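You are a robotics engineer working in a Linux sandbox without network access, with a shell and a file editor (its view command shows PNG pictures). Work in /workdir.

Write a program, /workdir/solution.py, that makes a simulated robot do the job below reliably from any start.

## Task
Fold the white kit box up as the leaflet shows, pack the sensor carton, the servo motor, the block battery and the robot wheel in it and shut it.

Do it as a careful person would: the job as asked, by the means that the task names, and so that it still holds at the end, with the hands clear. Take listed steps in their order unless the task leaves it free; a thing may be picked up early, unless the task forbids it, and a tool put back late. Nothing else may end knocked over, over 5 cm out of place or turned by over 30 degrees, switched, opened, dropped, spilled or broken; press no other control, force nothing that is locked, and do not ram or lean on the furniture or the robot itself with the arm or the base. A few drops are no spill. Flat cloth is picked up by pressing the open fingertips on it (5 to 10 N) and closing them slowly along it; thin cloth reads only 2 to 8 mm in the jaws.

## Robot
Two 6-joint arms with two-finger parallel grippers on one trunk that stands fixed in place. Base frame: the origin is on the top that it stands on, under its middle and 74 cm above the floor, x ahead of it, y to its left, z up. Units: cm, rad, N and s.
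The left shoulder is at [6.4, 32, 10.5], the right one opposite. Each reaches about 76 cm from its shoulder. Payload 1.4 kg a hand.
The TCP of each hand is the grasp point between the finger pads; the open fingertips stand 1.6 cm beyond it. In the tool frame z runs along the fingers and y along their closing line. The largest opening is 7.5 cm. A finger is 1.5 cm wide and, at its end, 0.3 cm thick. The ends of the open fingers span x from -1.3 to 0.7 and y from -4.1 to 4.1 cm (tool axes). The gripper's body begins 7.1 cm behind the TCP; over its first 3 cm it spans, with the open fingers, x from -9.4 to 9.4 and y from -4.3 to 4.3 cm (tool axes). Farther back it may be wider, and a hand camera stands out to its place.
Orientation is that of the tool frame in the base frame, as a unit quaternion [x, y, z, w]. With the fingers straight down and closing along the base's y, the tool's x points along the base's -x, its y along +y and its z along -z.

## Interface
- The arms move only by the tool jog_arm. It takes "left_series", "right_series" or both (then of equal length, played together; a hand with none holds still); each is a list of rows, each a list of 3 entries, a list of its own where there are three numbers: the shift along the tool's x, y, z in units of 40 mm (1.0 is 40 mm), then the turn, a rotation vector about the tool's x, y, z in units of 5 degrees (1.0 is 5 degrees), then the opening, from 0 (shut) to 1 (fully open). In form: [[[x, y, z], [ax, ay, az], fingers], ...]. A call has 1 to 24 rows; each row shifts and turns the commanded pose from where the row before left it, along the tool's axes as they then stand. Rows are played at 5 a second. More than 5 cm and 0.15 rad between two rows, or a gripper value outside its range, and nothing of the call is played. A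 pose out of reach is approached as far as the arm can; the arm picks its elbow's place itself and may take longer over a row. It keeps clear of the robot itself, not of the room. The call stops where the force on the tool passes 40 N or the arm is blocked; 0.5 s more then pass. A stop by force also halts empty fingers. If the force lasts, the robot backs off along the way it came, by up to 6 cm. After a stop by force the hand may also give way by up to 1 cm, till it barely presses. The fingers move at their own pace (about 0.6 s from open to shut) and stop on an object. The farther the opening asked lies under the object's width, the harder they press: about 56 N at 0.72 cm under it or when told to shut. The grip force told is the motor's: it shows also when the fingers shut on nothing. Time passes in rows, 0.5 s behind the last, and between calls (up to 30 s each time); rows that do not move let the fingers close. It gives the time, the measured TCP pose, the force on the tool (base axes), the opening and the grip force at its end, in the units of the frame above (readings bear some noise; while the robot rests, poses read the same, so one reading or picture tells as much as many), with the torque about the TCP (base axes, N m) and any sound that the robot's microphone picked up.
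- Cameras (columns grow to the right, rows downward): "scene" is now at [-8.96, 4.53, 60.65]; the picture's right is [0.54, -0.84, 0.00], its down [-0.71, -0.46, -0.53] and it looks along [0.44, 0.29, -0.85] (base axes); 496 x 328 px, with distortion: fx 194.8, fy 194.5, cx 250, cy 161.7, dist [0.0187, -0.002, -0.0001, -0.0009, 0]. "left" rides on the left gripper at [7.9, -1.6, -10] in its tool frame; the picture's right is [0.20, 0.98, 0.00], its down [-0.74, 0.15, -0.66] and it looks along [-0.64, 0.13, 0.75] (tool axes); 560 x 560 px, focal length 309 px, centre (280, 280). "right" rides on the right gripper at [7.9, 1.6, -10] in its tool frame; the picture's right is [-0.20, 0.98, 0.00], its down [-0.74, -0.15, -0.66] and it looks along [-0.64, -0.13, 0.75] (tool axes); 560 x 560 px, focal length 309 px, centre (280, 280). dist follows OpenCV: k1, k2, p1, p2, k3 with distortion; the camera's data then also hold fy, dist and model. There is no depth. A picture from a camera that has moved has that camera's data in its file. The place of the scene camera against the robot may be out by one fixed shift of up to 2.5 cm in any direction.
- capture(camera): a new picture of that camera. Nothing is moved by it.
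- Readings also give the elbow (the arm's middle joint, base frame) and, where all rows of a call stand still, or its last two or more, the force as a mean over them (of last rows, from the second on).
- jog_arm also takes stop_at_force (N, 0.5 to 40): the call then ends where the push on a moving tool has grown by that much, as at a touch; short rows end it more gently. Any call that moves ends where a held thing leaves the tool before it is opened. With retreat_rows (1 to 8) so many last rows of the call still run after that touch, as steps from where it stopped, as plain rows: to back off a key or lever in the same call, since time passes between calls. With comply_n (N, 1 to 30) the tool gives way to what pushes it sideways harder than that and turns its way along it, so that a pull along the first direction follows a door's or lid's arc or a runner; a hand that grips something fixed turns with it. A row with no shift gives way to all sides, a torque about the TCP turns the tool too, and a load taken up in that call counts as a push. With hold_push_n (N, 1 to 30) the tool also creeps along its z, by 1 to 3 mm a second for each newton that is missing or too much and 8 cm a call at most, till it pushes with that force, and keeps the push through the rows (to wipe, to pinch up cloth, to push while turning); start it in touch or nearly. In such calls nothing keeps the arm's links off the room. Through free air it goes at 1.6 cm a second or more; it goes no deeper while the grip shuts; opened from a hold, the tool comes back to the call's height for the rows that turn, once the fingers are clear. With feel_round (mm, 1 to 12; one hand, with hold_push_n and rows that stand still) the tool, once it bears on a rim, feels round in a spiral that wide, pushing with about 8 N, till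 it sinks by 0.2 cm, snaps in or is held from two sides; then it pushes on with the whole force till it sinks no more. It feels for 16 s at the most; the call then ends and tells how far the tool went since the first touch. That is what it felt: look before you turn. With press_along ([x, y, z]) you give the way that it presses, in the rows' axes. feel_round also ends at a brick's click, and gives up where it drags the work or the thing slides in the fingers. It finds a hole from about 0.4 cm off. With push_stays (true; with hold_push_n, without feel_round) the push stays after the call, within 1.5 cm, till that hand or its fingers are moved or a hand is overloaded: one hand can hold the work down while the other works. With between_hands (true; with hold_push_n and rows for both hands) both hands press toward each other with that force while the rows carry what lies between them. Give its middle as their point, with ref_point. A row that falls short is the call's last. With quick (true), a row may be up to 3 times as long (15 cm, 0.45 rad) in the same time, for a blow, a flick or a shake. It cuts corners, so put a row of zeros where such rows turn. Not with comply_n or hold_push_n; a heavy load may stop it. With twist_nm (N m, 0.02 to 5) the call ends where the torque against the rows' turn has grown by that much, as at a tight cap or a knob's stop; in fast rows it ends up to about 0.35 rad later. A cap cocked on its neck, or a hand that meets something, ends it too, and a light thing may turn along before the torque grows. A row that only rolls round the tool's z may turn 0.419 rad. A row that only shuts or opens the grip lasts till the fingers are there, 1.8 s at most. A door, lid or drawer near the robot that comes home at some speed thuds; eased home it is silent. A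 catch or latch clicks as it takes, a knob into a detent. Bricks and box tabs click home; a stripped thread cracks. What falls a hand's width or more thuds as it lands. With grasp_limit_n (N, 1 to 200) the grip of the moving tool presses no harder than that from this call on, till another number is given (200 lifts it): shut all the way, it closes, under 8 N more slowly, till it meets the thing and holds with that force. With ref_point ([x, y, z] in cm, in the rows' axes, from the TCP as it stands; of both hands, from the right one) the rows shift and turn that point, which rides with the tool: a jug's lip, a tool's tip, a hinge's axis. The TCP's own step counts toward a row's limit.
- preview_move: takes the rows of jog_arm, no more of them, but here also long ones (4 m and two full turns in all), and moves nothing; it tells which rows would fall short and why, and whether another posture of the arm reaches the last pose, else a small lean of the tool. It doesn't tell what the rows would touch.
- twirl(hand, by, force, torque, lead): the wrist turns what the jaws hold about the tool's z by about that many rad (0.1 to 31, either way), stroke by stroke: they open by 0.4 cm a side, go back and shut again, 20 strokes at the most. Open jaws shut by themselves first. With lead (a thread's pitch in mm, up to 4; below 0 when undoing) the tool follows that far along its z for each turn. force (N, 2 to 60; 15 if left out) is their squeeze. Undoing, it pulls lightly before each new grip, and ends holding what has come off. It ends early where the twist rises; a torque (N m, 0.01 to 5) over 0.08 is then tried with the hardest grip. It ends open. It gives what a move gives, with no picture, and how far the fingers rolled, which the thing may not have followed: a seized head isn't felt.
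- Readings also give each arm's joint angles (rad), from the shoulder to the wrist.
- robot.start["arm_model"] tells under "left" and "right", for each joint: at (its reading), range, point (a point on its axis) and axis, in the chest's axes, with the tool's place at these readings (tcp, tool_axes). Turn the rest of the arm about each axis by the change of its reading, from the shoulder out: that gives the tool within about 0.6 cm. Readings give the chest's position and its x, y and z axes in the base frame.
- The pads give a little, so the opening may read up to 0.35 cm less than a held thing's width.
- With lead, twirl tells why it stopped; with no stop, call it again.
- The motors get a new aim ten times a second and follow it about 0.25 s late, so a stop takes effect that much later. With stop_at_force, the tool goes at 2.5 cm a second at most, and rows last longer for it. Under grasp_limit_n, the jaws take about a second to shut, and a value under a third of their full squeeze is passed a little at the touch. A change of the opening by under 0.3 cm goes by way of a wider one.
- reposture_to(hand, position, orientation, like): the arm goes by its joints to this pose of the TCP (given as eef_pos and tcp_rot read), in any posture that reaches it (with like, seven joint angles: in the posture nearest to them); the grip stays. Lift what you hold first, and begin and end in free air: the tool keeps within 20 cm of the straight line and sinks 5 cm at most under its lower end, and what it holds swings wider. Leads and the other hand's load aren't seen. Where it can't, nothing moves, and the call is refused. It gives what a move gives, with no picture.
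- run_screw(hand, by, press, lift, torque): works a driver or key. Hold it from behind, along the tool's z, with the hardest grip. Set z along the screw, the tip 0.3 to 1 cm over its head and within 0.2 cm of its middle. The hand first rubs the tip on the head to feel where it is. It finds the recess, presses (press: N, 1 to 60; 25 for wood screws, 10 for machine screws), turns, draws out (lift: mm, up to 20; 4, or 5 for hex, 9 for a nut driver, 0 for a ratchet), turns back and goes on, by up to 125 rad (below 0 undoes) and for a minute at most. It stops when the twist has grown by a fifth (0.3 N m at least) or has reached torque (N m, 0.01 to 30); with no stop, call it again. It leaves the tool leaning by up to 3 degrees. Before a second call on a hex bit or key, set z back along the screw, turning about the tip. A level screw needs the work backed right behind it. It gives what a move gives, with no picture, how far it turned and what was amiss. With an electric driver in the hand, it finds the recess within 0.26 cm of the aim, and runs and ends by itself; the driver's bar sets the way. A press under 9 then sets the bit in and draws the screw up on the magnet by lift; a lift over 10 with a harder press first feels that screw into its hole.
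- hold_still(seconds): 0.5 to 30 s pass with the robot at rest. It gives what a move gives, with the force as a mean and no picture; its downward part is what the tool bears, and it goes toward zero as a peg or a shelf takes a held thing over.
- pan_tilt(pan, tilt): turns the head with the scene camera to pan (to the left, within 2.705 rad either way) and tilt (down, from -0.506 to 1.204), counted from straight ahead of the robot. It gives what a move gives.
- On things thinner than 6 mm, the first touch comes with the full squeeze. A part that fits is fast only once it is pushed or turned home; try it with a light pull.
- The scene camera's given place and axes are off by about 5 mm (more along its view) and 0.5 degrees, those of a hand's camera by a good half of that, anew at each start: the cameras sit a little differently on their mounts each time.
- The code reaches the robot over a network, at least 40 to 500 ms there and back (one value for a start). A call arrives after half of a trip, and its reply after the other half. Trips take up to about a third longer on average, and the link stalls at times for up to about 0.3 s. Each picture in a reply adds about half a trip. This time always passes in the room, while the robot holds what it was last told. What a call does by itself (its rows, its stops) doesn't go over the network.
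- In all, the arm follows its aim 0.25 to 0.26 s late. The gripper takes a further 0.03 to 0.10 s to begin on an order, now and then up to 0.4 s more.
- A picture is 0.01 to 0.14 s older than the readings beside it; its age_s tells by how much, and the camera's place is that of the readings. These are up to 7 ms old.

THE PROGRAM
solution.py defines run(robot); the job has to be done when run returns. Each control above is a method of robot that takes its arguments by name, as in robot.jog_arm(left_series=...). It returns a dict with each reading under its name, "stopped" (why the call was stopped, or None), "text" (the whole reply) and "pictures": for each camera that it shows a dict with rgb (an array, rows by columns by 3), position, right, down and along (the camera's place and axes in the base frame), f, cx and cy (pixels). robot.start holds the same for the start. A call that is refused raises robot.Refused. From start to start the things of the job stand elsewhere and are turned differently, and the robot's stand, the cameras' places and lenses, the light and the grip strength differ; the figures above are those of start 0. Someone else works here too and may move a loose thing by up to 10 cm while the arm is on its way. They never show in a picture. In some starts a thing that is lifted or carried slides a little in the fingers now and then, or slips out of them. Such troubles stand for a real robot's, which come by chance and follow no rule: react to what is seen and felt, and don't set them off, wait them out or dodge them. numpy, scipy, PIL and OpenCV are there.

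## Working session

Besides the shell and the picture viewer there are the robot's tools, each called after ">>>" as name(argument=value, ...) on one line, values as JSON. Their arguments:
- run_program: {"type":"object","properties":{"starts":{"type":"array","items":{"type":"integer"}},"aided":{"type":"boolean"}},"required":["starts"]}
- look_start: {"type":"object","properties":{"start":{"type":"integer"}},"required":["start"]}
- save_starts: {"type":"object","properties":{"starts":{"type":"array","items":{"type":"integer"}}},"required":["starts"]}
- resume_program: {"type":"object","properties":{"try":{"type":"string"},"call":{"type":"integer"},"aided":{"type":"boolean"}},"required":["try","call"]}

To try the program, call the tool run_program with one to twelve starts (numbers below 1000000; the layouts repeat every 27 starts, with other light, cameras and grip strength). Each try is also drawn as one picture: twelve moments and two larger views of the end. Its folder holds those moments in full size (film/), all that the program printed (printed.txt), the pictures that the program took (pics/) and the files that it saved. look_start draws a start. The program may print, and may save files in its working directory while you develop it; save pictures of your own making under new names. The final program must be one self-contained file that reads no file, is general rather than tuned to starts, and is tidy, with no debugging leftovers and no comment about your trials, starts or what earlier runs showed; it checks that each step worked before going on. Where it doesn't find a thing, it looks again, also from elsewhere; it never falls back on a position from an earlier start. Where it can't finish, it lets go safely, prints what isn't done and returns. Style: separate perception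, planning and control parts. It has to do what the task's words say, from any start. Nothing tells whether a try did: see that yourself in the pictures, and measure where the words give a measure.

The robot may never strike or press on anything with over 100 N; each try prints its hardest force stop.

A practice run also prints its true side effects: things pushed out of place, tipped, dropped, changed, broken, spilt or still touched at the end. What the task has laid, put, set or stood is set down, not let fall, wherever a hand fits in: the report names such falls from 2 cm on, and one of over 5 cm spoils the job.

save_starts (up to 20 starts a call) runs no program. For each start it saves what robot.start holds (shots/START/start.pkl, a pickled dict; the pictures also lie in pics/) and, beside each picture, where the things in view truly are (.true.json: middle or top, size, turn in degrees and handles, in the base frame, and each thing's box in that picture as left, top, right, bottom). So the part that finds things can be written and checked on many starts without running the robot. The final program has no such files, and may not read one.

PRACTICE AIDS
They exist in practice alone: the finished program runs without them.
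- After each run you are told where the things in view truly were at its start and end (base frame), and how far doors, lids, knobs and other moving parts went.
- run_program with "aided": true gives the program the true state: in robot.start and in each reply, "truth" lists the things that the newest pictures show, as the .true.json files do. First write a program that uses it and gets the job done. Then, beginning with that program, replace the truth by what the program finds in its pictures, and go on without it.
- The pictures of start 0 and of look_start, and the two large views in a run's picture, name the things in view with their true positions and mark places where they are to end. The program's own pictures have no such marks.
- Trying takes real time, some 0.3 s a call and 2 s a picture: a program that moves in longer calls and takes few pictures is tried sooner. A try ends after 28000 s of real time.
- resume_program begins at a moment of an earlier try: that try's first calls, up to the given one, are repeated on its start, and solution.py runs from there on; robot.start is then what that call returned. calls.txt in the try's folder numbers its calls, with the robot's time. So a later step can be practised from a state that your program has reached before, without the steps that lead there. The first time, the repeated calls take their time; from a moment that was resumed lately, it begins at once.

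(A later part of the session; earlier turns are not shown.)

```bash
cd /workdir && ls && wc -l src/*.py && grep -h ^room runs/05[3-6]*/out.txt | cut -c1-200
```

```text
__pycache__
dev
exp
last.sh
mim
mk.sh
old
pics
runs
shots
solution.py
src
start0
tools
view
   234 src/a_geometry.py
   464 src/b_track.py
   234 src/b_zscene.py
   239 src/c_plan.py
   711 src/c_shapes.py
   313 src/c_zplanner.py
   169 src/d_control.py
   788 src/e_job.py
     4 src/f_run.py
  3156 total
room [44. 36. 44. 78.] box [19.79 13.11 64.87] 0.80 tray [16.58 59.14] 0.90 leaflet [-24.12  22.94] 0.50 t0 
room [34. 46. 74. 48.] box [ 25.48 -12.69  11.  ] 0.61 tray [27.93 23.25] 0.62 leaflet [-18.86  -7.12] 0.42 t0  box [25.6, -11.7, 0.2] 101.0 t0
room [38. 40. 40. 84.] box [21.73 20.36 17.14] 0.71 tray [13.92 54.1 ] 0.78 leaflet [-21.75  17.44] 0.51 t0 
room [64. 58. 36. 42.] box [ 14.71 -13.83  10.73] 0.68 tray [35.58  4.67] 0.72 leaflet [-22.02  13.55] 0.47 t0 
room [38. 40. 78. 44.] box [ 25.1  -13.9  347.64] 0.81 tray [21.92 17.46] 0.86 leaflet [-21.67 -18.21] 0.50 t0 
room [38. 40. 48. 72.] box [ 23.79  15.   328.76] 0.62 tray [22.21 49.16] 0.53 leaflet [-18.42   2.76] 0.48 t0 
room [40. 40. 40. 84.] box [25.62 21.65  2.49] 0.46 tray [11.19 52.18] 0.59 leaflet [-28.24  21.  ] 0.49 t0  box [25.7, 22.7, 0.2] 93.0 t0
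room [40. 40. 40. 84.] box [25.41 21.79  2.76] 0.50 tray [12.17 51.95] 0.52 leaflet [-25.51  18.61] 0.54 t23 
room [  6. 104.  80.  44.] box [ 16.52 -13.4  281.61] 0.77 tray [ 22.5  -51.28] 0.57 leaflet [54.32 -8.02] 0.67 t0 
room [38. 42. 40. 84.] box [ 24.19  20.96 333.51] 0.67 tray [11.27 59.24] 0.78 leaflet [-23.   30.2] 0.41 t0  box [23.9, 20.7, 0.2] 63.0 t0
room [  6. 108.  78.  42.] box [ 17.51 -11.02 307.76] 0.59 tray [ 17.16 -58.38] 0.61 leaflet [ 56.24 -12.72] 0.42 t0 
room [38. 42. 78. 44.] box [ 23.94 -18.27 360.31] 0.79 tray [22.71  8.75] 0.81 leaflet [-20.39 -11.22] 0.44 t0 
room [38. 40. 76. 44.] box [ 23.49 -15.29   9.62] 0.70 tray [24.38 17.5 ] 0.69 leaflet [-19.09 -28.31] 0.47 t0 
room [38. 40. 38. 84.] box [23.37 23.15 55.64] 0.58 tray [18.56 58.85] 0.81 leaflet [-17.4   30.52] 0.56 t0  box [24.1, 22.6, 0.2] 145.0 t0
room [38. 40. 78. 42.] box [ 24.18 -14.25 347.11] 0.72 tray [21.05 17.06] 0.72 leaflet [28.98 -1.86] 0.33 t0 
room [38. 40. 78. 42.] box [ 24.53 -14.25 347.18] 0.66 tray [21.07 17.03] 0.75 leaflet [-20.66 -30.5 ] 0.43 t30 
room [38. 40. 48. 72.] box [ 23.73  14.59 328.55] 0.66 tray [22.14 48.27] 0.56 leaflet [-18.15   2.07] 0.56 t0 
room [38. 40. 38. 84.] box [25.13 23.81  4.48] 0.67 tray [11.04 53.03] 0.79 leaflet [-25.46  19.06] 0.39 t0  box [25.7, 22.7, 0.2] 93.0 t0
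room [38. 40. 38. 84.] box [25.19 23.76  4.27] 0.72 tray [11.37 52.77] 0.58 leaflet [-25.84  21.1 ] 0.48 t24 
room [38. 42. 40. 84.] box [ 27.23  17.67 109.84] 0.75 tray [25.09 64.16] 0.75 leaflet [-19.78  15.59] 0.42 t0  box [26.4, 17.6, 0.2] -161.0 t0
room [  6. 104.  80.  44.] box [ 17.65 -11.9  282.78] 0.59 tray [ 24.33 -50.68] 0.47 leaflet [54.94 -6.3 ] 0.58 t0 
room [  6. 108.  78.  44.] box [ 17.9  -10.85 307.64] 0.85 tray [ 17.65 -57.81] 0.90 leaflet [ 56.35 -12.19] 0.66 t0 
room [38. 42. 50. 74.] box [27.68 13.09 -0.54] 0.80 tray [18.76 47.97] 0.50 leaflet [-27.82   9.51] 0.47 t0 
room [38. 42. 78. 44.] box [ 23.88 -17.92   0.23] 0.74 tray [22.89  8.71] 0.89 leaflet [-23.34 -11.61] 0.41 t0 
room [38. 42. 78. 44.] box [ 24.06 -15.46   9.41] 0.76 tray [25.17 17.37] 0.85 leaflet [-18.94 -28.03] 0.49 t0 
room [38. 40. 78. 42.] box [ 27.17 -19.01  26.19] 0.68 tray [24.16 18.83] 0.75 leaflet [37.27  2.09] 0.40 t0  box [27.3, -19.3, 0.2] 116.0 t0
room [38. 40. 78. 42.] box [ 26.99 -19.07  26.47] 0.69 tray [24.19 18.98] 0.76 leaflet [-18.34 -22.83] 0.51 t22 
room [38. 40. 40. 82.] box [23.98 19.82  6.95] 0.78 tray [18.5 55.2] 0.71 leaflet [-22.38  27.54] 0.47 t0 
room [38. 40. 76. 44.] box [ 19.34 -13.74 343.32] 0.51 tray [26.11 11.85] 0.67 leaflet [-27.46 -16.6 ] 0.41 t0 
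room [28. 50. 78. 44.] box [ 23.01 -20.47  15.33] 0.69 tray [32.78 11.85] 0.82 leaflet [-17.34 -12.76] 0.62 t0  box [23.3, -20.7, 0.2] 105.0 t0
room [38. 42. 74. 50.] box [ 24.58 -12.19  -9.25] 0.72 tray [25.25 14.78] 0.70 leaflet [-20.6  -13.11] 0.58 t0 
room [34. 46. 74. 50.] box [ 26.35 -11.5   11.98] 0.84 tray [27.59 24.89] 0.87 leaflet [-18.52  -6.58] 0.50 t0  box [25.6, -11.7, 0.2] 101.0 t0
room [ 6. 74. 80. 44.] box [ 17.14 -12.49 271.44] 0.89 tray [ 19.08 -60.4 ] 0.98 leaflet [ 51.23 -22.91] 0.68 t0 
room [34. 44. 72. 48.] box [ 27.49 -20.07  43.82] 0.38 tray [29.45 27.35] 0.67 leaflet [-19.11  -6.17] 0.48 t0  box [27.9, -19.7, 0.2] 134.0 t0
room [34. 44. 72. 48.] box [ 27.33 -19.98  43.29] 0.44 tray [28.94 27.14] 0.65 leaflet [-19.24  -6.21] 0.47 t23 
room [34. 44. 72. 48.] box [ 27.58 -19.81  42.61] 0.45 tray [29.51 27.81] 0.66 leaflet [-19.03  -6.28] 0.40 t23 
room [ 6. 74. 78. 44.] box [ 19.34  -8.07 244.17] 0.92 tray [ 17.45 -54.5 ] 0.81 leaflet [ 51.44 -17.56] 0.73 t0 
room [  6. 106.  78.  42.] box [ 17.74 -14.88 284.03] 0.69 tray [ 21.18 -55.47] 0.69 leaflet [ 53.78 -10.09] 0.67 t0 
room [38. 42. 38. 86.] box [ 24.34  21.3  332.97] 0.72 tray [11.88 59.78] 0.94 leaflet [-22.8   21.28] 0.40 t0  box [23.9, 20.7, 0.2] 63.0 t0
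room [38. 42. 38. 86.] box [ 24.33  21.09 333.63] 0.69 tray [11.23 60.07] 0.62 leaflet [-22.58  17.86] 0.52 t22 
room [30. 52. 80. 44.] box [ 29.66 -22.41  81.39] 0.57 tray [29.68 23.53] 0.85 leaflet [42.87  6.94] 0.42 t0  box [29.3, -23.4, 0.2] 171.0 t0
room [38. 40. 76. 44.] box [ 22.98 -17.37 360.62] 0.62 tray [21.5  9.1] 0.61 leaflet [-20.82 -11.5 ] 0.51 t0 
room [38. 40. 68. 52.] box [ 16.77 -19.47 314.64] 0.72 tray [38.05  6.03] 0.89 leaflet [-27.42   0.98] 0.54 t0 
```

```bash
cd /workdir && cat src/e_job.py
```

```text
# ======================================================================================================
# The job
# ======================================================================================================

class Failed(Exception):
    pass


class Changed(Exception):
    """A look has shown that things are not as a plan took them to be."""


class Job:
    MOST_TIME = 4000

    def __init__(self, robot):
        self.robot, self.estimate = robot, Estimate()
        self.arms, self.room = Arms(robot, self.estimate), Room(self.estimate)
        self.planner = Planner(self.estimate, self.room)
        self.holding, self.parts, self.packed, self.tray = {}, {}, set(), None
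        self.lifts, self.tries = collections.Counter(), collections.Counter()
        self.task, self.choice, self.undone, self.shunned, self.doubted = None, None, {}, [], []

    @property
    def angles(self):
        return self.estimate.angles

    def note(self, tag, hand=None):
        pass

    # --- looking with the head ---

    def head_views(self, pans, tilt=1.0):
        views = []
        for pan in np.clip(pans, -2.7, 2.7):
            self.robot.pan_tilt(pan=float(pan), tilt=tilt)
            views.append(View(self.robot.capture(camera='scene')['pictures']['scene']))
            hide_robot(views[-1], [self.balls(hand) for hand in HANDS])
        return views

    def views_of(self, place, offsets=(-0.5, 0.5)):
        return self.head_views(np.arctan2(place[1], place[0] + 16) + np.array(offsets))

    def scan_room(self):
        """Finds the table, the walls, the blank, the leaflet and the tray; where one does not show, again with the arms drawn in."""
        views = self.head_views(np.linspace(2.4, -2.4, 7))
        edges = table_edges(views)
        self.room.furnish(edges, [beyond(edge, edges, views) for edge in edges])
        leaflet_showed = 0.3
        for tilt in (1.1, 0.9, None):
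            (box, box_shows), (tray, tray_shows) = find_box(views, self.angles, edges), find_tray(views, edges)
            self.estimate.place_box(box, 1.0, 0.03)
            self.place_tray(tray)
            for view in views:
                view.hide(set_at(np.vstack([panel.outline for panel in PANELS.values()]) @ np.eye(2, 3), box))
            leaflet, leaflet_shows = find_leaflet(views, edges, np.array([0 * X, *map(shoulder, HANDS), self.estimate.origin, tray * [1, 1, 0]]))
            if leaflet_shows > leaflet_showed:
                self.room.solids['leaflet'], leaflet_showed = Solid(leaflet + unit(leaflet - leaflet.mean(0))), leaflet_shows
            self.note('room %s box %s %.2f tray %s %.2f leaflet %s %.2f' % (edges[:, 2].round(), box * [1, 1, 57.3], box_shows, tray[:2], tray_shows, leaflet.mean(0)[:2], leaflet_shows))
            if box_shows > 0.5 and tray_shows > 0.4 and (leaflet_shows > 0.4 or tilt != 1.1):
                return
            if tilt:
                self.park_both()
                views = self.head_views(np.linspace(-2, 2, 6), tilt)
        raise Failed('the flat box or the tray is nowhere to be seen')

    def place_tray(self, pose):
        self.tray, self.room.solids['tray'] = pose, Solid(set_at(block(TRAY_SIZE + [1, 1, 1.2]), pose))

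    def check_tray(self, views):
        pose, shows = find_tray(views, self.room.table_edges, self.tray)
        if shows > 0.5:
            self.place_tray(pose)

    def refind_box(self):
        """Seeks the box with the head camera; where it does not show clearly, again with the arms drawn in."""
        for least in (0.6, 0.3):
            views, changes = self.views_of(self.estimate.origin), [{}] + [SPRUNG_LID] * bool(self.angles['lid'] > 75)
            found = [(*find_box(views, {**self.angles, **change}, self.room.table_edges, self.estimate.x[36:]), change) for change in changes]
            pose, shows, change = max(found, key=lambda match: match[1])
            self.note('refind %s %.2f %s' % (pose * [1, 1, 57.3], shows, change or ''))
            if shows > least:
                self.planner.forgive()
                self.expect({name: (angle, 8) for name, angle in change.items()})
                return self.estimate.place_box(pose, 1.0, 0.05)
            self.park_both()

    # --- looking with the hands ---

    def balls(self, hand):
        return arm_balls(hand, self.arms.joints(hand), self.arms.width(hand))

    def hand_view(self, hand):
        view, (p, R) = View(self.robot.capture(camera=hand)['pictures'][hand]), self.arms.pose(hand)
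        view.stated = copy.copy(view)
        self.estimate.correct(view, hand, self.arms.joints(hand))
        hide_own_hand(view, p, R, self.arms.width(hand))
        hide_robot(view, [self.balls(OTHER[hand])])
        if hand in self.arms.carrying:
            view.hide(p + block((5.5, self.arms.width(hand), 2.4)) @ R.T)
        return view

    def look(self, hand):
        """Fits the box in a new picture: True if it matches, False if not, None if too little of it is in view."""
        self.view, q = self.hand_view(hand), self.arms.joints(hand)
        seen = self.estimate.fit_box(self.view, hand, q, 0.63)
        if seen is False:
            self.estimate.doubt_everything()
            seen = self.estimate.fit_box(self.view, hand, q, 0.52)
        return seen

    def confirm(self, hand, hinges=()):
        """Makes sure, just before a hand goes to the card, that the box and these hinges are as planned.

        Where a survey has found the box in place after such a doubt, the view from here is not trusted again.
        """
        pose, angle = self.estimate.x[36:].copy(), sum(self.angles[name] for name in hinges)
        if self.look(hand) is False and not any(arm == hand and Moves.apart(pose, doubted) < 1 for arm, doubted in self.doubted):
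            self.doubted.append((hand, pose))
            raise Changed('the box is not where it was')
        if Moves.apart(pose, self.estimate.x[36:]) > 2.5 or abs(sum(self.angles[name] for name in hinges) - angle) > 9:
            raise Changed('the box has moved')

    def survey(self, hand, hinges=()):
        """Looks at the box from where its place and these hinges show best, and from elsewhere till they are sure."""
        sure = {name: 7.5 if name == 'inner wall' else 4 for name in hinges if name != 'wall top'}
        matches, believed = 0, self.estimate.x[36:].copy()
        for tried in range(7):
            if tried == 3 and OTHER[hand] not in self.arms.carrying:
                self.park_both()
                hand = OTHER[hand]
            q = self.planner.viewpoint(hand, hinges, self.arms.goal[hand], self.balls(OTHER[hand]), tried > 0)
            if q is not None:
                with contextlib.suppress(Blocked):
                    self.go_to(hand, q, 0.0)
            seen = self.look(hand)
            matches += bool(seen)
            if matches > 1 or matches and (tried > 3 or all(self.estimate.angle_spread[name] < limit for name, limit in sure.items())):
                return
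            if not matches and tried % 2:
                self.refind_box()
            elif not matches and tried:
                self.estimate.place_box(believed, 1.5, 0.08)
        raise Failed('the box does not show as it should')

    def calibrate(self, hand):
        """Learns an arm's errors from views of the flat box, and its camera's seat from where the open fingers show."""
        greys = []
        for q in self.planner.calibration_postures(hand, self.balls(OTHER[hand])):
            with contextlib.suppress(Blocked):
                self.go_to(hand, q, FULL_OPENING)
                if self.look(hand) is False:
                    self.refind_box()
                    self.go_to(hand, q, FULL_OPENING)
                    self.look(hand)
                greys.append(self.view.rgb.mean(2))
                stated = self.view.stated, *self.arms.read_pose(hand)
        error = camera_seat_error(np.percentile(greys, 70, axis=0).astype(np.float32), *stated) if greys else None
        if error is not None:
            self.estimate.camera_seat[hand] = error
        self.park(hand)

    def overlook(self, place, elsewhere=False):
        """A view from above of this place with the nearer hand's camera, or with the other's; None if neither gets there."""
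        for hand in sorted(HANDS, key=lambda hand: -SIDE[hand] * place[1]):
            self.park(OTHER[hand])
            q = self.planner.overlook(hand, place * [1, 1, 0], self.arms.goal[hand], self.balls(OTHER[hand]), elsewhere)
            if q is not None:
                with contextlib.suppress(Blocked):
                    self.go_to(hand, q, 0.0)
                    if np.linalg.norm((place - self.estimate.origin)[:2]) < 10:
                        self.look(hand)
                    return self.hand_view(hand)
        return None

    def see_part(self, view, name):
        """The place and the yaw of a part in a hand's view, or None."""
        near = spot_part([view], name, self.room.table_edges)
        if near is not None:
            place, yaw, overlap = fit_part(view, name, near)
            self.note('see %s %s %.0f %.2f' % (name, place[:2], np.degrees(yaw), overlap))
            if overlap > 0.5 and (abs(view.project(place + block((5, 5, 2))) / view.size - 0.5) < 0.5).all():
                return place, yaw
        return None

    def find_parts(self, names, places):
        """Looks for these parts at these places, then all over the table, and then at these places from elsewhere."""
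        def look_at(place, elsewhere=False):
            view = self.overlook(place, elsewhere) if place is not None and missing else None
            for name in list(missing) if view else ():
                if found := self.see_part(view, name):
                    self.parts[name] = Part(name, *found)
                    missing.remove(name)

        missing = list(names)
        for place in places:
            look_at(place)
        if missing:
            self.park_both()
            views = self.head_views((-1.6, -0.8, 0, 0.8, 1.6))
            self.check_tray(views)
            for name in list(missing):
                look_at(spot_part(views, name, self.room.table_edges))
        for place in places * 2:
            look_at(place, True)
        return missing

    # --- moving ---

    def on_box(self, stops):
        return [stop.seen_from(self.estimate.origin, self.estimate.heading) for stop in stops]

    def here(self, hand):
        p, R = self.estimate.true_pose(hand, self.arms.goal[hand])
        heading = self.estimate.heading
        return Stop((p - self.estimate.origin) @ heading, heading.T @ R, self.arms.opening[hand], np.zeros(3))

    def follow(self, hand, stops, grip_limit=None):
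        self.arms.follow({hand: self.on_box(stops)}, grip_limit)

    def glide(self, hand, stops, step=1.5):
        self.follow(hand, through([self.here(hand)] + stops, step))

    def steer(self, hand, stops, growth=lambda stop: stop.force):
        """Pushes card along an arc of stops. The aim stays just ahead of the hand, and the force grows till the card gives."""
        places, offset, share, at = np.array([stop.place for stop in stops]), np.zeros(3), 1.0, 0
        ahead = unit(np.gradient(places, axis=0))
        for _ in stops:
            part = stops[at + 1:at + 3]
            self.follow(hand, [stop.but(place=stop.place + offset, force=stop.force + (share - 1) * growth(stop)) for stop in part])
            lag, give = (vector @ self.estimate.heading for vector in self.arms.lag_and_give(hand, *self.on_box(part[-1:])))
            errors = places - (part[-1].place - lag)
            at = np.linalg.norm(errors[max(at - 2, 0):at + 6], axis=1).argmin() + max(at - 2, 0)
            self.note('steer %d/%d %.1f %s' % (at, len(stops), share, offset.round(1)), hand)
            if at > len(stops) - 3:
                break
            share = np.clip(share + lag @ ahead[at] / (abs(give @ ahead[at]) + 1), 0.4, 2.2)
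            offset = np.clip(0.9 * offset + 0.7 * (errors[at] - ahead[at] * (errors[at] @ ahead[at])), -1.5, 1.5)
        way = unit(stops[-1].force)
        return stops[-1].shifted(offset - way * (offset @ way))

    def lag(self, hand, stop):
        return self.arms.lag_and_give(hand, *self.on_box([stop]))[0] @ self.estimate.heading

    def sag(self, hand, stop):
        return self.lag(hand, stop)[2]

    def missing_force(self, hand, stop):
        """How much harder a hand has to push to get to this stop."""
        way = unit(stop.force)
        lag, give = (vector @ self.estimate.heading @ way for vector in self.arms.lag_and_give(hand, *self.on_box([stop.but(force=way)])))
        return (abs(lag) > 0.08) * lag / (give + 0.05)

    def lean_on(self, hand, stop, seconds):
        """Brings a hand to a stop against the spring of the card and keeps it there, with whatever force that takes."""
        way, force, until = unit(stop.force), 0.8 * np.linalg.norm(stop.force), self.arms.reading['time'] + seconds + 2
        while (left := until - self.arms.reading['time']) > 0.5:
            self.follow(hand, [stop.but(force=force * way)])
            before, force = force, np.clip(force + self.missing_force(hand, stop), 0, 13)
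            if force == before:
                self.arms.wait(np.clip(left - 1, 0.5, 5))

    def go_to(self, hand, q, opening):
        self.let_go(hand)
        width, margin = max(opening, self.arms.width(hand)), 2
        if hand in self.arms.carrying:
            width, margin, opening = FULL_OPENING, 2.6, self.arms.opening[hand]
        for _ in range(2):
            way = self.room.route(hand, self.arms.goal[hand], q, width, self.balls(OTHER[hand]), margin)
            if way is not None:
                return self.arms.travel(hand, way, opening)
            if OTHER[hand] in self.holding or q is PARKED:
                break
            self.park(OTHER[hand])
        raise Blocked(f'no free way for the {hand} arm')

    def fly(self, hand, stop):
        stop, = self.on_box([stop])
        self.go_to(hand, within_limits(hand, self.estimate.joints_for(hand, stop.tcp, stop.axes)), stop.opening)

    def park(self, hand):
        if np.abs(PARKED - self.arms.goal[hand]).max() > 0.01:
            self.go_to(hand, PARKED, self.arms.opening[hand])

    def park_both(self):
        for hand in sorted(HANDS, key=lambda hand: hand in self.holding):
            with contextlib.suppress(Blocked):
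                self.park(hand)
        for hand in HANDS:
            self.park(hand)

    def hold(self, hand, stop):
        now = self.holding.get(hand)
        if now is None or not np.allclose(now.tcp, stop.tcp) or not np.allclose(now.axes, stop.axes):
            self.let_go(OTHER[hand])
            self.park(OTHER[hand])
            self.planner.bad_holds.append((hand, stop.place))
            self.fly(hand, way_into(stop)[0])
            self.planner.bad_holds.pop()
            self.confirm(hand)
            self.planner.bad_holds.append((hand, stop.place))
            self.glide(hand, way_into(stop)[1:-2])
< truncated lines 305-486 >
...ut(opening=2.0), better.but(opening=2.0), 0.7) + [better] * 3)
        return better

    def latch_front(self, hand, pinch, press):
        """Presses the wall top down with the other hand; the pinch is eased meanwhile, so that the inner wall can sink."""
        other, clicks, (hover, over, above, last, _) = OTHER[hand], self.arms.clicks, way_into(press)
        self.estimate.x[36:38] -= self.estimate.heading[:2, 0] * self.lag(hand, pinch)[0]
        self.holding[hand], eased = pinch, pinch.but(opening=self.arms.width(hand) + 0.4)
        self.fly(other, hover)
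        self.glide(other, [over, above])
        self.arms.settle(other)
        self.follow(other, [last])
        self.note('top', other)
        for force in (12, 22, 28):
            press = press.but(force=-force * (Z + 0.2 * X))
            with contextlib.suppress(OutOfReach):
                self.follow(other, between(last, press))
            last = press
            if force > 20:
                rocked = pinch.but(axes=turn(Y, -0.2) @ pinch.axes)
                self.follow(hand, [eased] * 3 + [pinch] * 3)
                self.note('eased', hand)
                self.note('press', other)
                if force > 25 and self.arms.clicks < clicks + 2:
                    self.follow(hand, between(pinch, rocked, 1, 0.04) + [rocked.but(opening=eased.opening)] * 2 + [eased] * 2 + [pinch] * 3)
                    self.note('rocked', hand)
        self.holding = {other: press}
        self.park(other)

    def lift_lid(self, task):
        hand, (grip, lift, leave) = self.begin(task)
        self.follow(hand, grip, 15)
        self.follow(hand, lift)
        self.note('bent', hand)
        self.end(hand, leave, task.outcome)

    def option_for(self, task):
        choice = self.planner.choose(task)[1]
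        if choice is None:
            raise Changed('the hands do not reach it')
        return choice[1]

    def shut_lid(self, task):
        """One hand swings the lid down and backs it, the other tucks the flap in; then the first presses the lid home."""
        hand, (arc,) = self.begin(task)
        other, press = OTHER[hand], task.sequel(hand, self.choice[2])
        tuck, (backing, lower, *keeping, home, leave) = press.sequel(hand, ()), press.legs()
        tucking = tuck.legs(*self.option_for(tuck))
        self.follow(hand, arc)
        self.note('bent', hand)
        self.follow(hand, between(arc[-1], backing[0]) + backing)
        self.arms.wait(task.dwell)
        self.note('backing', hand)
        self.expect({name: (press.still[name], 5) for name in task.hinges})
        before = self.lag(hand, backing[-1])
        self.let_go(other)
        self.holding[hand] = backing[-1]
        self.estimate.x[36:38] += (self.estimate.heading @ (before - self.lag(hand, backing[-1])))[:2]
        self.follow(hand, lower)
        tucked = any(self.tuck_flap(other, tucking, keeping, *variation) for variation in tuck.TRIES)
        del self.holding[hand]
        if not tucked:
            self.expect(task.outcome)
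            return self.end(hand, leave[-3:], {**task.undone, 'flap': (55, 12)})
        self.follow(hand, home)
        self.note('home', hand)
        self.lean_on(hand, home[-1], 15)
        self.note('pressed', hand)
        self.end(hand, leave, task.outcome)

    def rise_to(self, hand, stop):
        """Brings a hand that leans on the card to the height of a stop; returns how far above it the hand has to aim for that."""
        rise = 0.0
        for _ in range(3):
            if abs(self.sag(hand, stop)) > 0.12:
                rise += 0.8 * self.sag(hand, stop)
                self.follow(hand, [stop.shifted(rise * Z)] * 2)
        return rise

    def tuck_flap(self, hand, legs, backing, higher, farther):
        """Folds the flap in against the other hand, and takes it down. The lid rises as the flap folds, and drops once it is in."""
        def together(own, others):
            self.arms.follow({hand: self.on_box(own), other: self.on_box(others)})
            self.note('tuck %.2f %.2f' % (self.sag(other, ajar), self.lag(hand, own[-1])[0]), other)
            self.note('tuck', hand)

        approach, folding, entering, easing, leave = ([stop.shifted(higher * Z - farther * X) for stop in leg] for leg in legs)
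        other, ajar = OTHER[hand], backing[0][0].shifted((higher - 0.1) * Z)
        self.follow(other, [ajar] * 2)
        rise = higher - 0.1 + self.rise_to(other, ajar)
        self.note('free', other)
        self.fly(hand, approach[0])
        self.glide(hand, approach)
        self.arms.settle(hand)
        self.note('at flap', hand)
        self.follow(hand, between(approach[-1], folding[0], 0.7))
        before = self.sag(other, ajar)
        together(folding, [stop.shifted(rise * Z) for stop in backing[0]])
        folded = self.sag(other, ajar) < before and -1.1 < self.lag(hand, folding[-1])[0] + farther < 2.5
        if folded:
            together(entering, backing[1])
            together(easing, backing[2])
        together(leave, backing[2][-1:] if folded else [ajar])
        return folded and self.sag(other, ajar) - higher > 1.2

    def perform(self, task):
        actions = {EdgeLift: self.lift_edge, Overbend: self.overbend, EarFold: self.bend, Square: self.square,
                   FrontRoll: self.roll_front, LidLift: self.lift_lid, LidSwing: self.bend, LidShut: self.shut_lid}
        actions[type(task)](task)

    def attempt(self, action, *arguments):
        """Does an action; where an arm is stopped on the way or things have changed, it frees the hands and looks at the box anew."""
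        if self.arms.reading['time'] > self.MOST_TIME:
            raise Failed('it takes too long')
        self.task, self.choice, self.undone = None, (0, 'left', None), {}
        try:
            action(*arguments)
        except (Blocked, Changed) as trouble:
            self.note('BLOCKED ' + str(trouble)[:80])
            doubtful = self.task.outcome if self.task else {}
            if isinstance(trouble, Blocked):
                if self.task:
                    self.planner.distrust(self.task, *self.choice[1:], 0.8)
                self.expect({**{name: (self.angles[name], 12) for name in doubtful}, **self.undone})
                self.withdraw()
            with contextlib.suppress(Blocked):
                self.put_back()
                self.survey(self.choice[1], doubtful)

    def fold_up(self, stages):
        """Does what is left of these stages, always the earliest first, moving the box where the hands do not reach."""
        moves, last = 0, None
        while due := [(i, name) for i, (names, kinds) in enumerate(stages) for name in names
                      if any(kind.due(self.angles, name, self.tries[kinds, name]) for kind in kinds)]:
            stage, name = due[0]
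            plans = [list(itertools.islice(agenda(self.angles, stages[stage:], name, self.tries), 4)) for i, name in due if i == stage]
            tasks = next((plan for plan in plans if self.planner.merit(plan[:1]) > 0), None)
            name, kinds = (tasks or plans[0])[0].name, stages[stage][1]
            self.tries[kinds, name] += bool(tasks)
            moves = 0 if tasks else moves + 1
            if self.tries[kinds, name] > 5 * len(kinds) + 2 or moves > 6:
                raise Failed(f'the {name if isinstance(name, str) else name[0]} ' + ('does not stay folded' if tasks else 'is out of reach'))
            self.note(f'== {type(tasks[0]).__name__ if tasks else "move"} {name}')
            if tasks:
                self.attempt(self.perform, tasks[0])
                if (kinds, name) != last:
                    self.planner.lenience, self.shunned, last = 0.0, [], (kinds, name)
            else:
                self.attempt(self.make_room, plans[0])

    # --- packing ---

    def pack_all(self):
        """Packs the parts in their order, and looks into the box at the end to see that all lie right."""
        last_seen = dict.fromkeys(PARTS, self.tray)
        for _ in range(20):
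            name = next((name for name in PARTS if name not in self.packed), None)
            if name is None and self.check_packed():
                return
            if name is not None:
                if name not in self.parts:
                    unknown = [other for other in PARTS if other not in self.parts and other not in self.packed]
                    self.attempt(self.find_parts, unknown, [last_seen[name]] + [self.estimate.origin] * (last_seen[name] is not self.tray))
                if name in self.parts:
                    last_seen[name] = self.parts[name].place
                    self.note('== pack ' + name)
                    self.attempt(self.pack, name)
        raise Failed('not all parts lie in the box')

    def check_packed(self):
        """Looks for all parts; those that show elsewhere than well inside the box have to be packed anew."""
        self.parts = {}
        self.attempt(self.find_parts, PARTS, [self.estimate.origin])
        self.parts = {name: part for name, part in self.parts.items() if not self.stowed(part)}
        self.packed = set(PARTS) - set(self.parts)
        return not self.parts

    def stowed(self, part):
        return part.leeway(self.estimate.origin, self.estimate.heading) > -0.3 * self.tries[Nudge, part.name]

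    def nudge(self, part, spot):
        task, self.parts = Nudge(self.angles, part, spot), {}
        self.tries[Nudge, part.name] += 1
        self.make_room([task])
        self.bend(task)

    def pack(self, name):
        """Takes a part up and sets it down in the box, or first moves the box to where that can be done."""
        part = self.parts[name]
        spot = self.room.in_box_frame(part.place)
        if abs(spot[0]) < HALF_LENGTH and abs(spot[1]) < HALF_WIDTH:
            del self.parts[name]
            if not self.stowed(part) or np.linalg.norm(spot[:2] - part.slot) > 1.2:
                self.nudge(part, spot)
            return self.packed.add(name)
        others = [other for other in self.parts.values() if other is not part]
        tasks = [Pack(self.angles, part, hand, self.planner.grips(hand, part, others)) for hand in HANDS]
        (worth, choice), task = max(((self.planner.choose(task), task) for task in tasks), key=lambda pair: (pair[0][0], len(pair[1].options)))
        if not task.options:
            raise Failed(f'the {name} is out of reach')
        if choice is None:
            return self.make_room([task])
        hand, option = choice[:2]
        self.choice, self.task = (worth, hand, option), task
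        self.planner.distrust(task, hand, option, 0.3)
        self.let_go(hand)
        self.park(OTHER[hand])
        if self.take(hand, part, option):
            self.set_down(hand, task, option)
            self.packed.add(name)

    def take(self, hand, part, option):
        """Takes a part up, unless a last look shows that it lies otherwise than planned."""
        self.fly(hand, from_above(self.at_part(part, option), 9))
        view = self.hand_view(hand)
        del self.parts[part.name]
        if found := self.see_part(view, part.name):
            moved, (part, turned) = np.linalg.norm(found[0] - part.place), part.seen_at(*found)
            if moved > 2.5 or turned > 0.25:
                self.parts[part.name] = part
                return False
        else:
            near = spot_part([view], part.name, self.room.table_edges)
            self.tries[part.name] += 1
            if self.tries[part.name] < 2 or near is None or np.linalg.norm(near - part.place) > 2:
                return False
        grip = self.at_part(part, option)
        self.glide(hand, [from_above(grip, 5), grip.shifted(2.2 * Z)])
        self.arms.settle(hand)
        self.glide(hand, [grip], 0.7)
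        self.note('ready', hand)
        if self.sag(hand, grip) < -0.8 and self.tries[Pack, part.name] < 2:
            self.tries[Pack, part.name] += 1
            raise Blocked(f'the fingers do not get down beside the {part.name}')
        shut = grip.but(opening=part.narrowest(option[0]) - 1.4)
        self.follow(hand, [shut] * 3, 25)
        self.note('taken', hand)
        if not part.narrowest(option[0]) - 0.85 < self.arms.width(hand) < part.across(option[0]) + 0.45:
            raise Blocked(f'the {part.name} is not between the fingers')
        self.arms.carrying[hand] = part, option
        self.glide(hand, [from_above(shut, Pack.HEIGHT)])
        return True

    def set_down(self, hand, task, option):
        (approach, down, leave), width = task.legs(*option), self.arms.width(hand)
        self.fly(hand, approach[0])
        self.confirm(hand)
        self.glide(hand, approach)
        self.arms.settle(hand)
        if self.arms.width(hand) < width - 0.7:
            self.arms.carrying.clear()
            raise Blocked(f'the {task.name} has slipped out')
        self.follow(hand, down)
        self.note('down', hand)
        self.arms.carrying.clear()
        self.follow(hand, leave[:-1] + between(*leave[-2:], 1.5), 200)

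    def put_back(self):
        """Sets what a hand still carries down where it was taken."""
        for hand, (part, option) in list(self.arms.carrying.items()):
            free = self.at_part(part, option)
            shut = free.but(opening=self.arms.opening[hand])
            self.fly(hand, from_above(shut, Pack.HEIGHT))
            self.glide(hand, [shut.shifted(Z), shut], 1)
            self.arms.carrying.clear()
            self.follow(hand, [free] * 3 + between(free, from_above(free, 9), 1.5), 200)

    def at_part(self, part, option):
        heading = self.estimate.heading
        return part.grip(*option[:2]).seen_from((part.place - self.estimate.origin) @ heading, heading.T @ part.axes)

    # --- the whole job ---

    def shut(self):
        """Shuts the lid, and sees that it stays shut with the hands clear."""
        while True:
            self.fold_up([LAST_STAGE])
            self.park_both()
            self.arms.wait(10)
            self.estimate.expect('lid', self.angles['lid'], 6)
            self.survey(self.choice[1], ['lid'])
            if not LidShut.due(self.angles, 'lid', 0):
                return

    def prepare(self):
        self.scan_room()
        self.park_both()
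        for hand in sorted(HANDS, key=lambda hand: -SIDE[hand] * self.estimate.origin[1]):
            self.calibrate(hand)

    def carry_out(self):
        steps = [('find the things', self.prepare), ('fold the box up', lambda: self.fold_up(STAGES)),
                 ('pack the parts', self.pack_all), ('shut the lid', self.shut)]
        try:
            while steps:
                steps[0][1]()
                del steps[0]
        except (Failed, Blocked) as trouble:
            print(f'Not done: {", ".join(name for name, _ in steps)} ({trouble}).')
            self.withdraw()
        for clear in (self.put_back, self.park_both):
            with contextlib.suppress(Blocked):
                clear()
```

```bash
cd /workdir && sed -n 303,490p src/e_job.py
```

```text
            self.planner.bad_holds.append((hand, stop.place))
            self.glide(hand, way_into(stop)[1:-2])
            if stop.place[2] > 1:
                self.arms.settle(hand)
            self.glide(hand, way_into(stop)[-2:])
            self.note('holds', hand)
            self.check_hold(hand, stop)
            self.planner.bad_holds.pop()
        elif not np.allclose(now.force, stop.force):
            self.follow(hand, between(now, stop))
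        self.holding[hand] = stop

    def check_hold(self, hand, stop):
        if self.sag(hand, stop) > 1.5:
            raise Blocked(f'the {hand} hand has slipped off')

    def let_go(self, hand):
        stop = self.holding.pop(hand, None)
        if stop is not None:
            self.follow(hand, through(way_into(stop)[::-1], 2))

    def withdraw(self):
        """Gets both hands off the card after a move has gone wrong."""
        for hand in sorted(HANDS, key=lambda hand: hand in self.holding):
            self.holding.pop(hand, None)
            for _ in range(3):
                now, width = self.here(hand), self.arms.width(hand)
                wider = FULL_OPENING if self.undone else min(width + 2.5, FULL_OPENING)
                free = now.but(opening=wider if width > 0.15 and hand not in self.arms.carrying else now.opening)
                try:
                    if now.place[2] < 9:
                        self.follow(hand, [now.but(opening=free.opening)] * 3 + between(free, from_above(free, 9)), 200)
                    break
                except Blocked:
                    with contextlib.suppress(Blocked):
                        self.arms.retrace(hand)
        self.estimate.box_may_have_moved(0.6, 0.04)

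    def begin(self, task):
        """Picks a hand and an option for a task, sets the other hand, and brings the first one to the card."""
        worth, choice = self.planner.choose(task)
        if choice is None:
            raise Changed('the hands do not reach it')
        hand, option, hold = choice
        self.choice, self.task = (worth, hand, option), task
        self.planner.distrust(task, hand, option, task.retry_cost)
        if hold is None:
            self.let_go(hand)
            self.park(OTHER[hand])
        else:
            self.hold(OTHER[hand], hold)
        approach, *legs = task.legs(*option)
        self.fly(hand, approach[0])
        self.confirm(hand, task.hinges)
        self.glide(hand, approach)
        self.arms.settle(hand)
        self.note('ready', hand)
        self.undone = task.undone
        return hand, legs

    def expect(self, expected):
        for name, (angle, spread) in expected.items():
            self.estimate.expect(name, angle, spread)

    def end(self, hand, leave, expected):
        self.follow(hand, leave, 200)
        self.undone, self.doubted = {}, []
        self.estimate.box_may_have_moved(0.3, 0.01)
        self.expect(expected)
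        self.survey(hand, expected)
        self.note('left', hand)

    def slide(self, way):
        """Slides the box along a way, or along as much of it as one grip allows."""
        for count in np.unique(np.linspace(len(way), 1, 7).astype(int))[::-1]:
            task = Slide(self.angles, way[:count])
            if self.planner.choose(task)[0] > -0.3:
                break
        else:
            self.planner.lenience += 0.35
            self.shunned += [self.estimate.x[36:] + self.estimate.heading @ pose for pose in way[[0, -1]]]
        hand, (grip, carry, leave) = self.begin(task)
        self.follow(hand, grip, 40)
        self.note('gripped', hand)
        self.follow(hand, carry)
        self.follow(hand, leave, 200)
        self.estimate.x[36:] += self.estimate.heading @ task.poses[-1]
        self.planner.forgive()
        self.estimate.box_may_have_moved(0.6, 0.04)
        self.estimate.expect(self.choice[2][0], 88, 4)
        self.survey(hand)
        self.note('slid', hand)

    def make_room(self, tasks):
        """Slides the box to where the first of these tasks, and as many as can be of the next ones, can be done."""
        if self.planner.merit(tasks[:1]) > 0:
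            return
        self.check_tray(self.views_of(self.tray, (0,)))
        moves = Moves(self.estimate, self.room, self.shunned)
        goal = self.planner.goal_for(tasks[:1] if tasks[0].sequel else tasks, moves)
        self.note('goal %s %.1f' % (goal and moves.poses[goal] * [1, 1, 57.3], self.planner.lenience))
        if goal is None:
            return
        for slides in range(6):
            self.slide(moves.way_to(goal))
            moves = Moves(self.estimate, self.room, self.shunned)
            if moves.apart(moves.now, moves.poses[goal]) < 1.5 + slides:
                return

    # --- folding ---

    def lift_edge(self, task):
        task.press, task.squeeze, task.dip = task.EFFORTS[self.lifts[task.name] % len(task.EFFORTS)]
        self.lifts[task.name] += 1
        hand, (down, touch, firm, lift, leave) = self.begin(task)
        self.follow(hand, down)
        self.follow(hand, touch, 10)
        self.follow(hand, firm)
        self.follow(hand, firm[-1:], task.squeeze)
        self.note('touch', hand)
        self.follow(hand, lift)
        self.note('lifted', hand)
        self.end(hand, leave, task.outcome)

    def bend(self, task):
        """Follows a task's arc, and keeps the card bent for a while so that it springs back less."""
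        hand, (arc, leave) = self.begin(task)
        self.follow(hand, arc)
        self.note('bent', hand)
        if task.dwell:
            self.arms.wait(task.dwell)
        self.end(hand, leave, task.outcome)

    def overbend(self, task):
        hand, (closer, arc, leave) = self.begin(task)
        self.follow(hand, closer)
        self.lean_on(hand, self.steer(hand, arc, task.growth), task.dwell)
        self.note('held', hand)
        self.end(hand, leave, task.outcome)

    def square(self, task):
        hand, (grip, _, leave) = self.begin(task)
        self.follow(hand, grip * 3, 40)
        self.arms.wait(4)
        self.note('gripped', hand)
        self.end(hand, leave, task.outcome)

    def roll_over(self, hand, task, closer, up, across, down):
        self.follow(hand, closer)
        if task.limp:
            self.steer(hand, up)
        self.follow(hand, (up[-1:] if task.limp else up) + across)
        try:
            self.steer(hand, down, task.growth)
        except Blocked:  # the inner wall may give way so suddenly that a finger strikes the table
            if self.sag(hand, down[-1]) < -1.5:
                raise
            self.follow(OTHER[hand], way_into(self.holding[OTHER[hand]])[-2:])
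        self.glide(hand, down[-1:])

    def roll_front(self, task):
        hand, (*legs, shut) = self.begin(task)
        (blades, v, _, across), clicks = self.choice[2], self.arms.clicks
        self.roll_over(hand, task, *legs)
        self.note('bent', hand)
        self.follow(hand, shut * 2, 200)
        self.note('shut', hand)
        pinch, choice = shut[0], self.planner.choose(FrontLatch(task.angles, hand, blades, v, across))[1]
        if choice and self.arms.clicks == clicks and 0.6 < self.arms.width(hand) < 2:
            self.park(OTHER[hand])
            pinch = self.shift_pinch(hand, pinch, FrontLatch.pinch(*choice[1]))
            self.note('pinch %s' % (choice[1],), hand)
            for farther in (0, 0.5, 0.2):
                if self.arms.clicks == clicks and 0.6 < self.arms.width(hand) < 2:
                    self.latch_front(hand, pinch, choice[2].shifted(farther * np.sign(choice[2].axes[0, 2]) * X))
        latched = self.arms.clicks > clicks
        free = pinch.but(opening=3.0 if latched else FULL_OPENING)
        self.end(hand, [free] * 3 + between(free, from_above(free, 8), 2), task.outcome if latched else task.undone)
        if latched and not task.due(self.angles, task.name, 0):
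            self.expect({name: (task.outcome[name][0], 0) for name in FRONT_PARTS + FRONT_EARS})

    def shift_pinch(self, hand, pinch, better):
        if not np.allclose(pinch.tcp, better.tcp):
            self.follow(hand, [pinch.but(opening=2.0)] * 2 + between(pinch.but(opening=2.0), better.but(opening=2.0), 0.7) + [better] * 3)
        return better

    def latch_front(self, hand, pinch, press):
        """Presses the wall top down with the other hand; the pinch is eased meanwhile, so that the inner wall can sink."""
```

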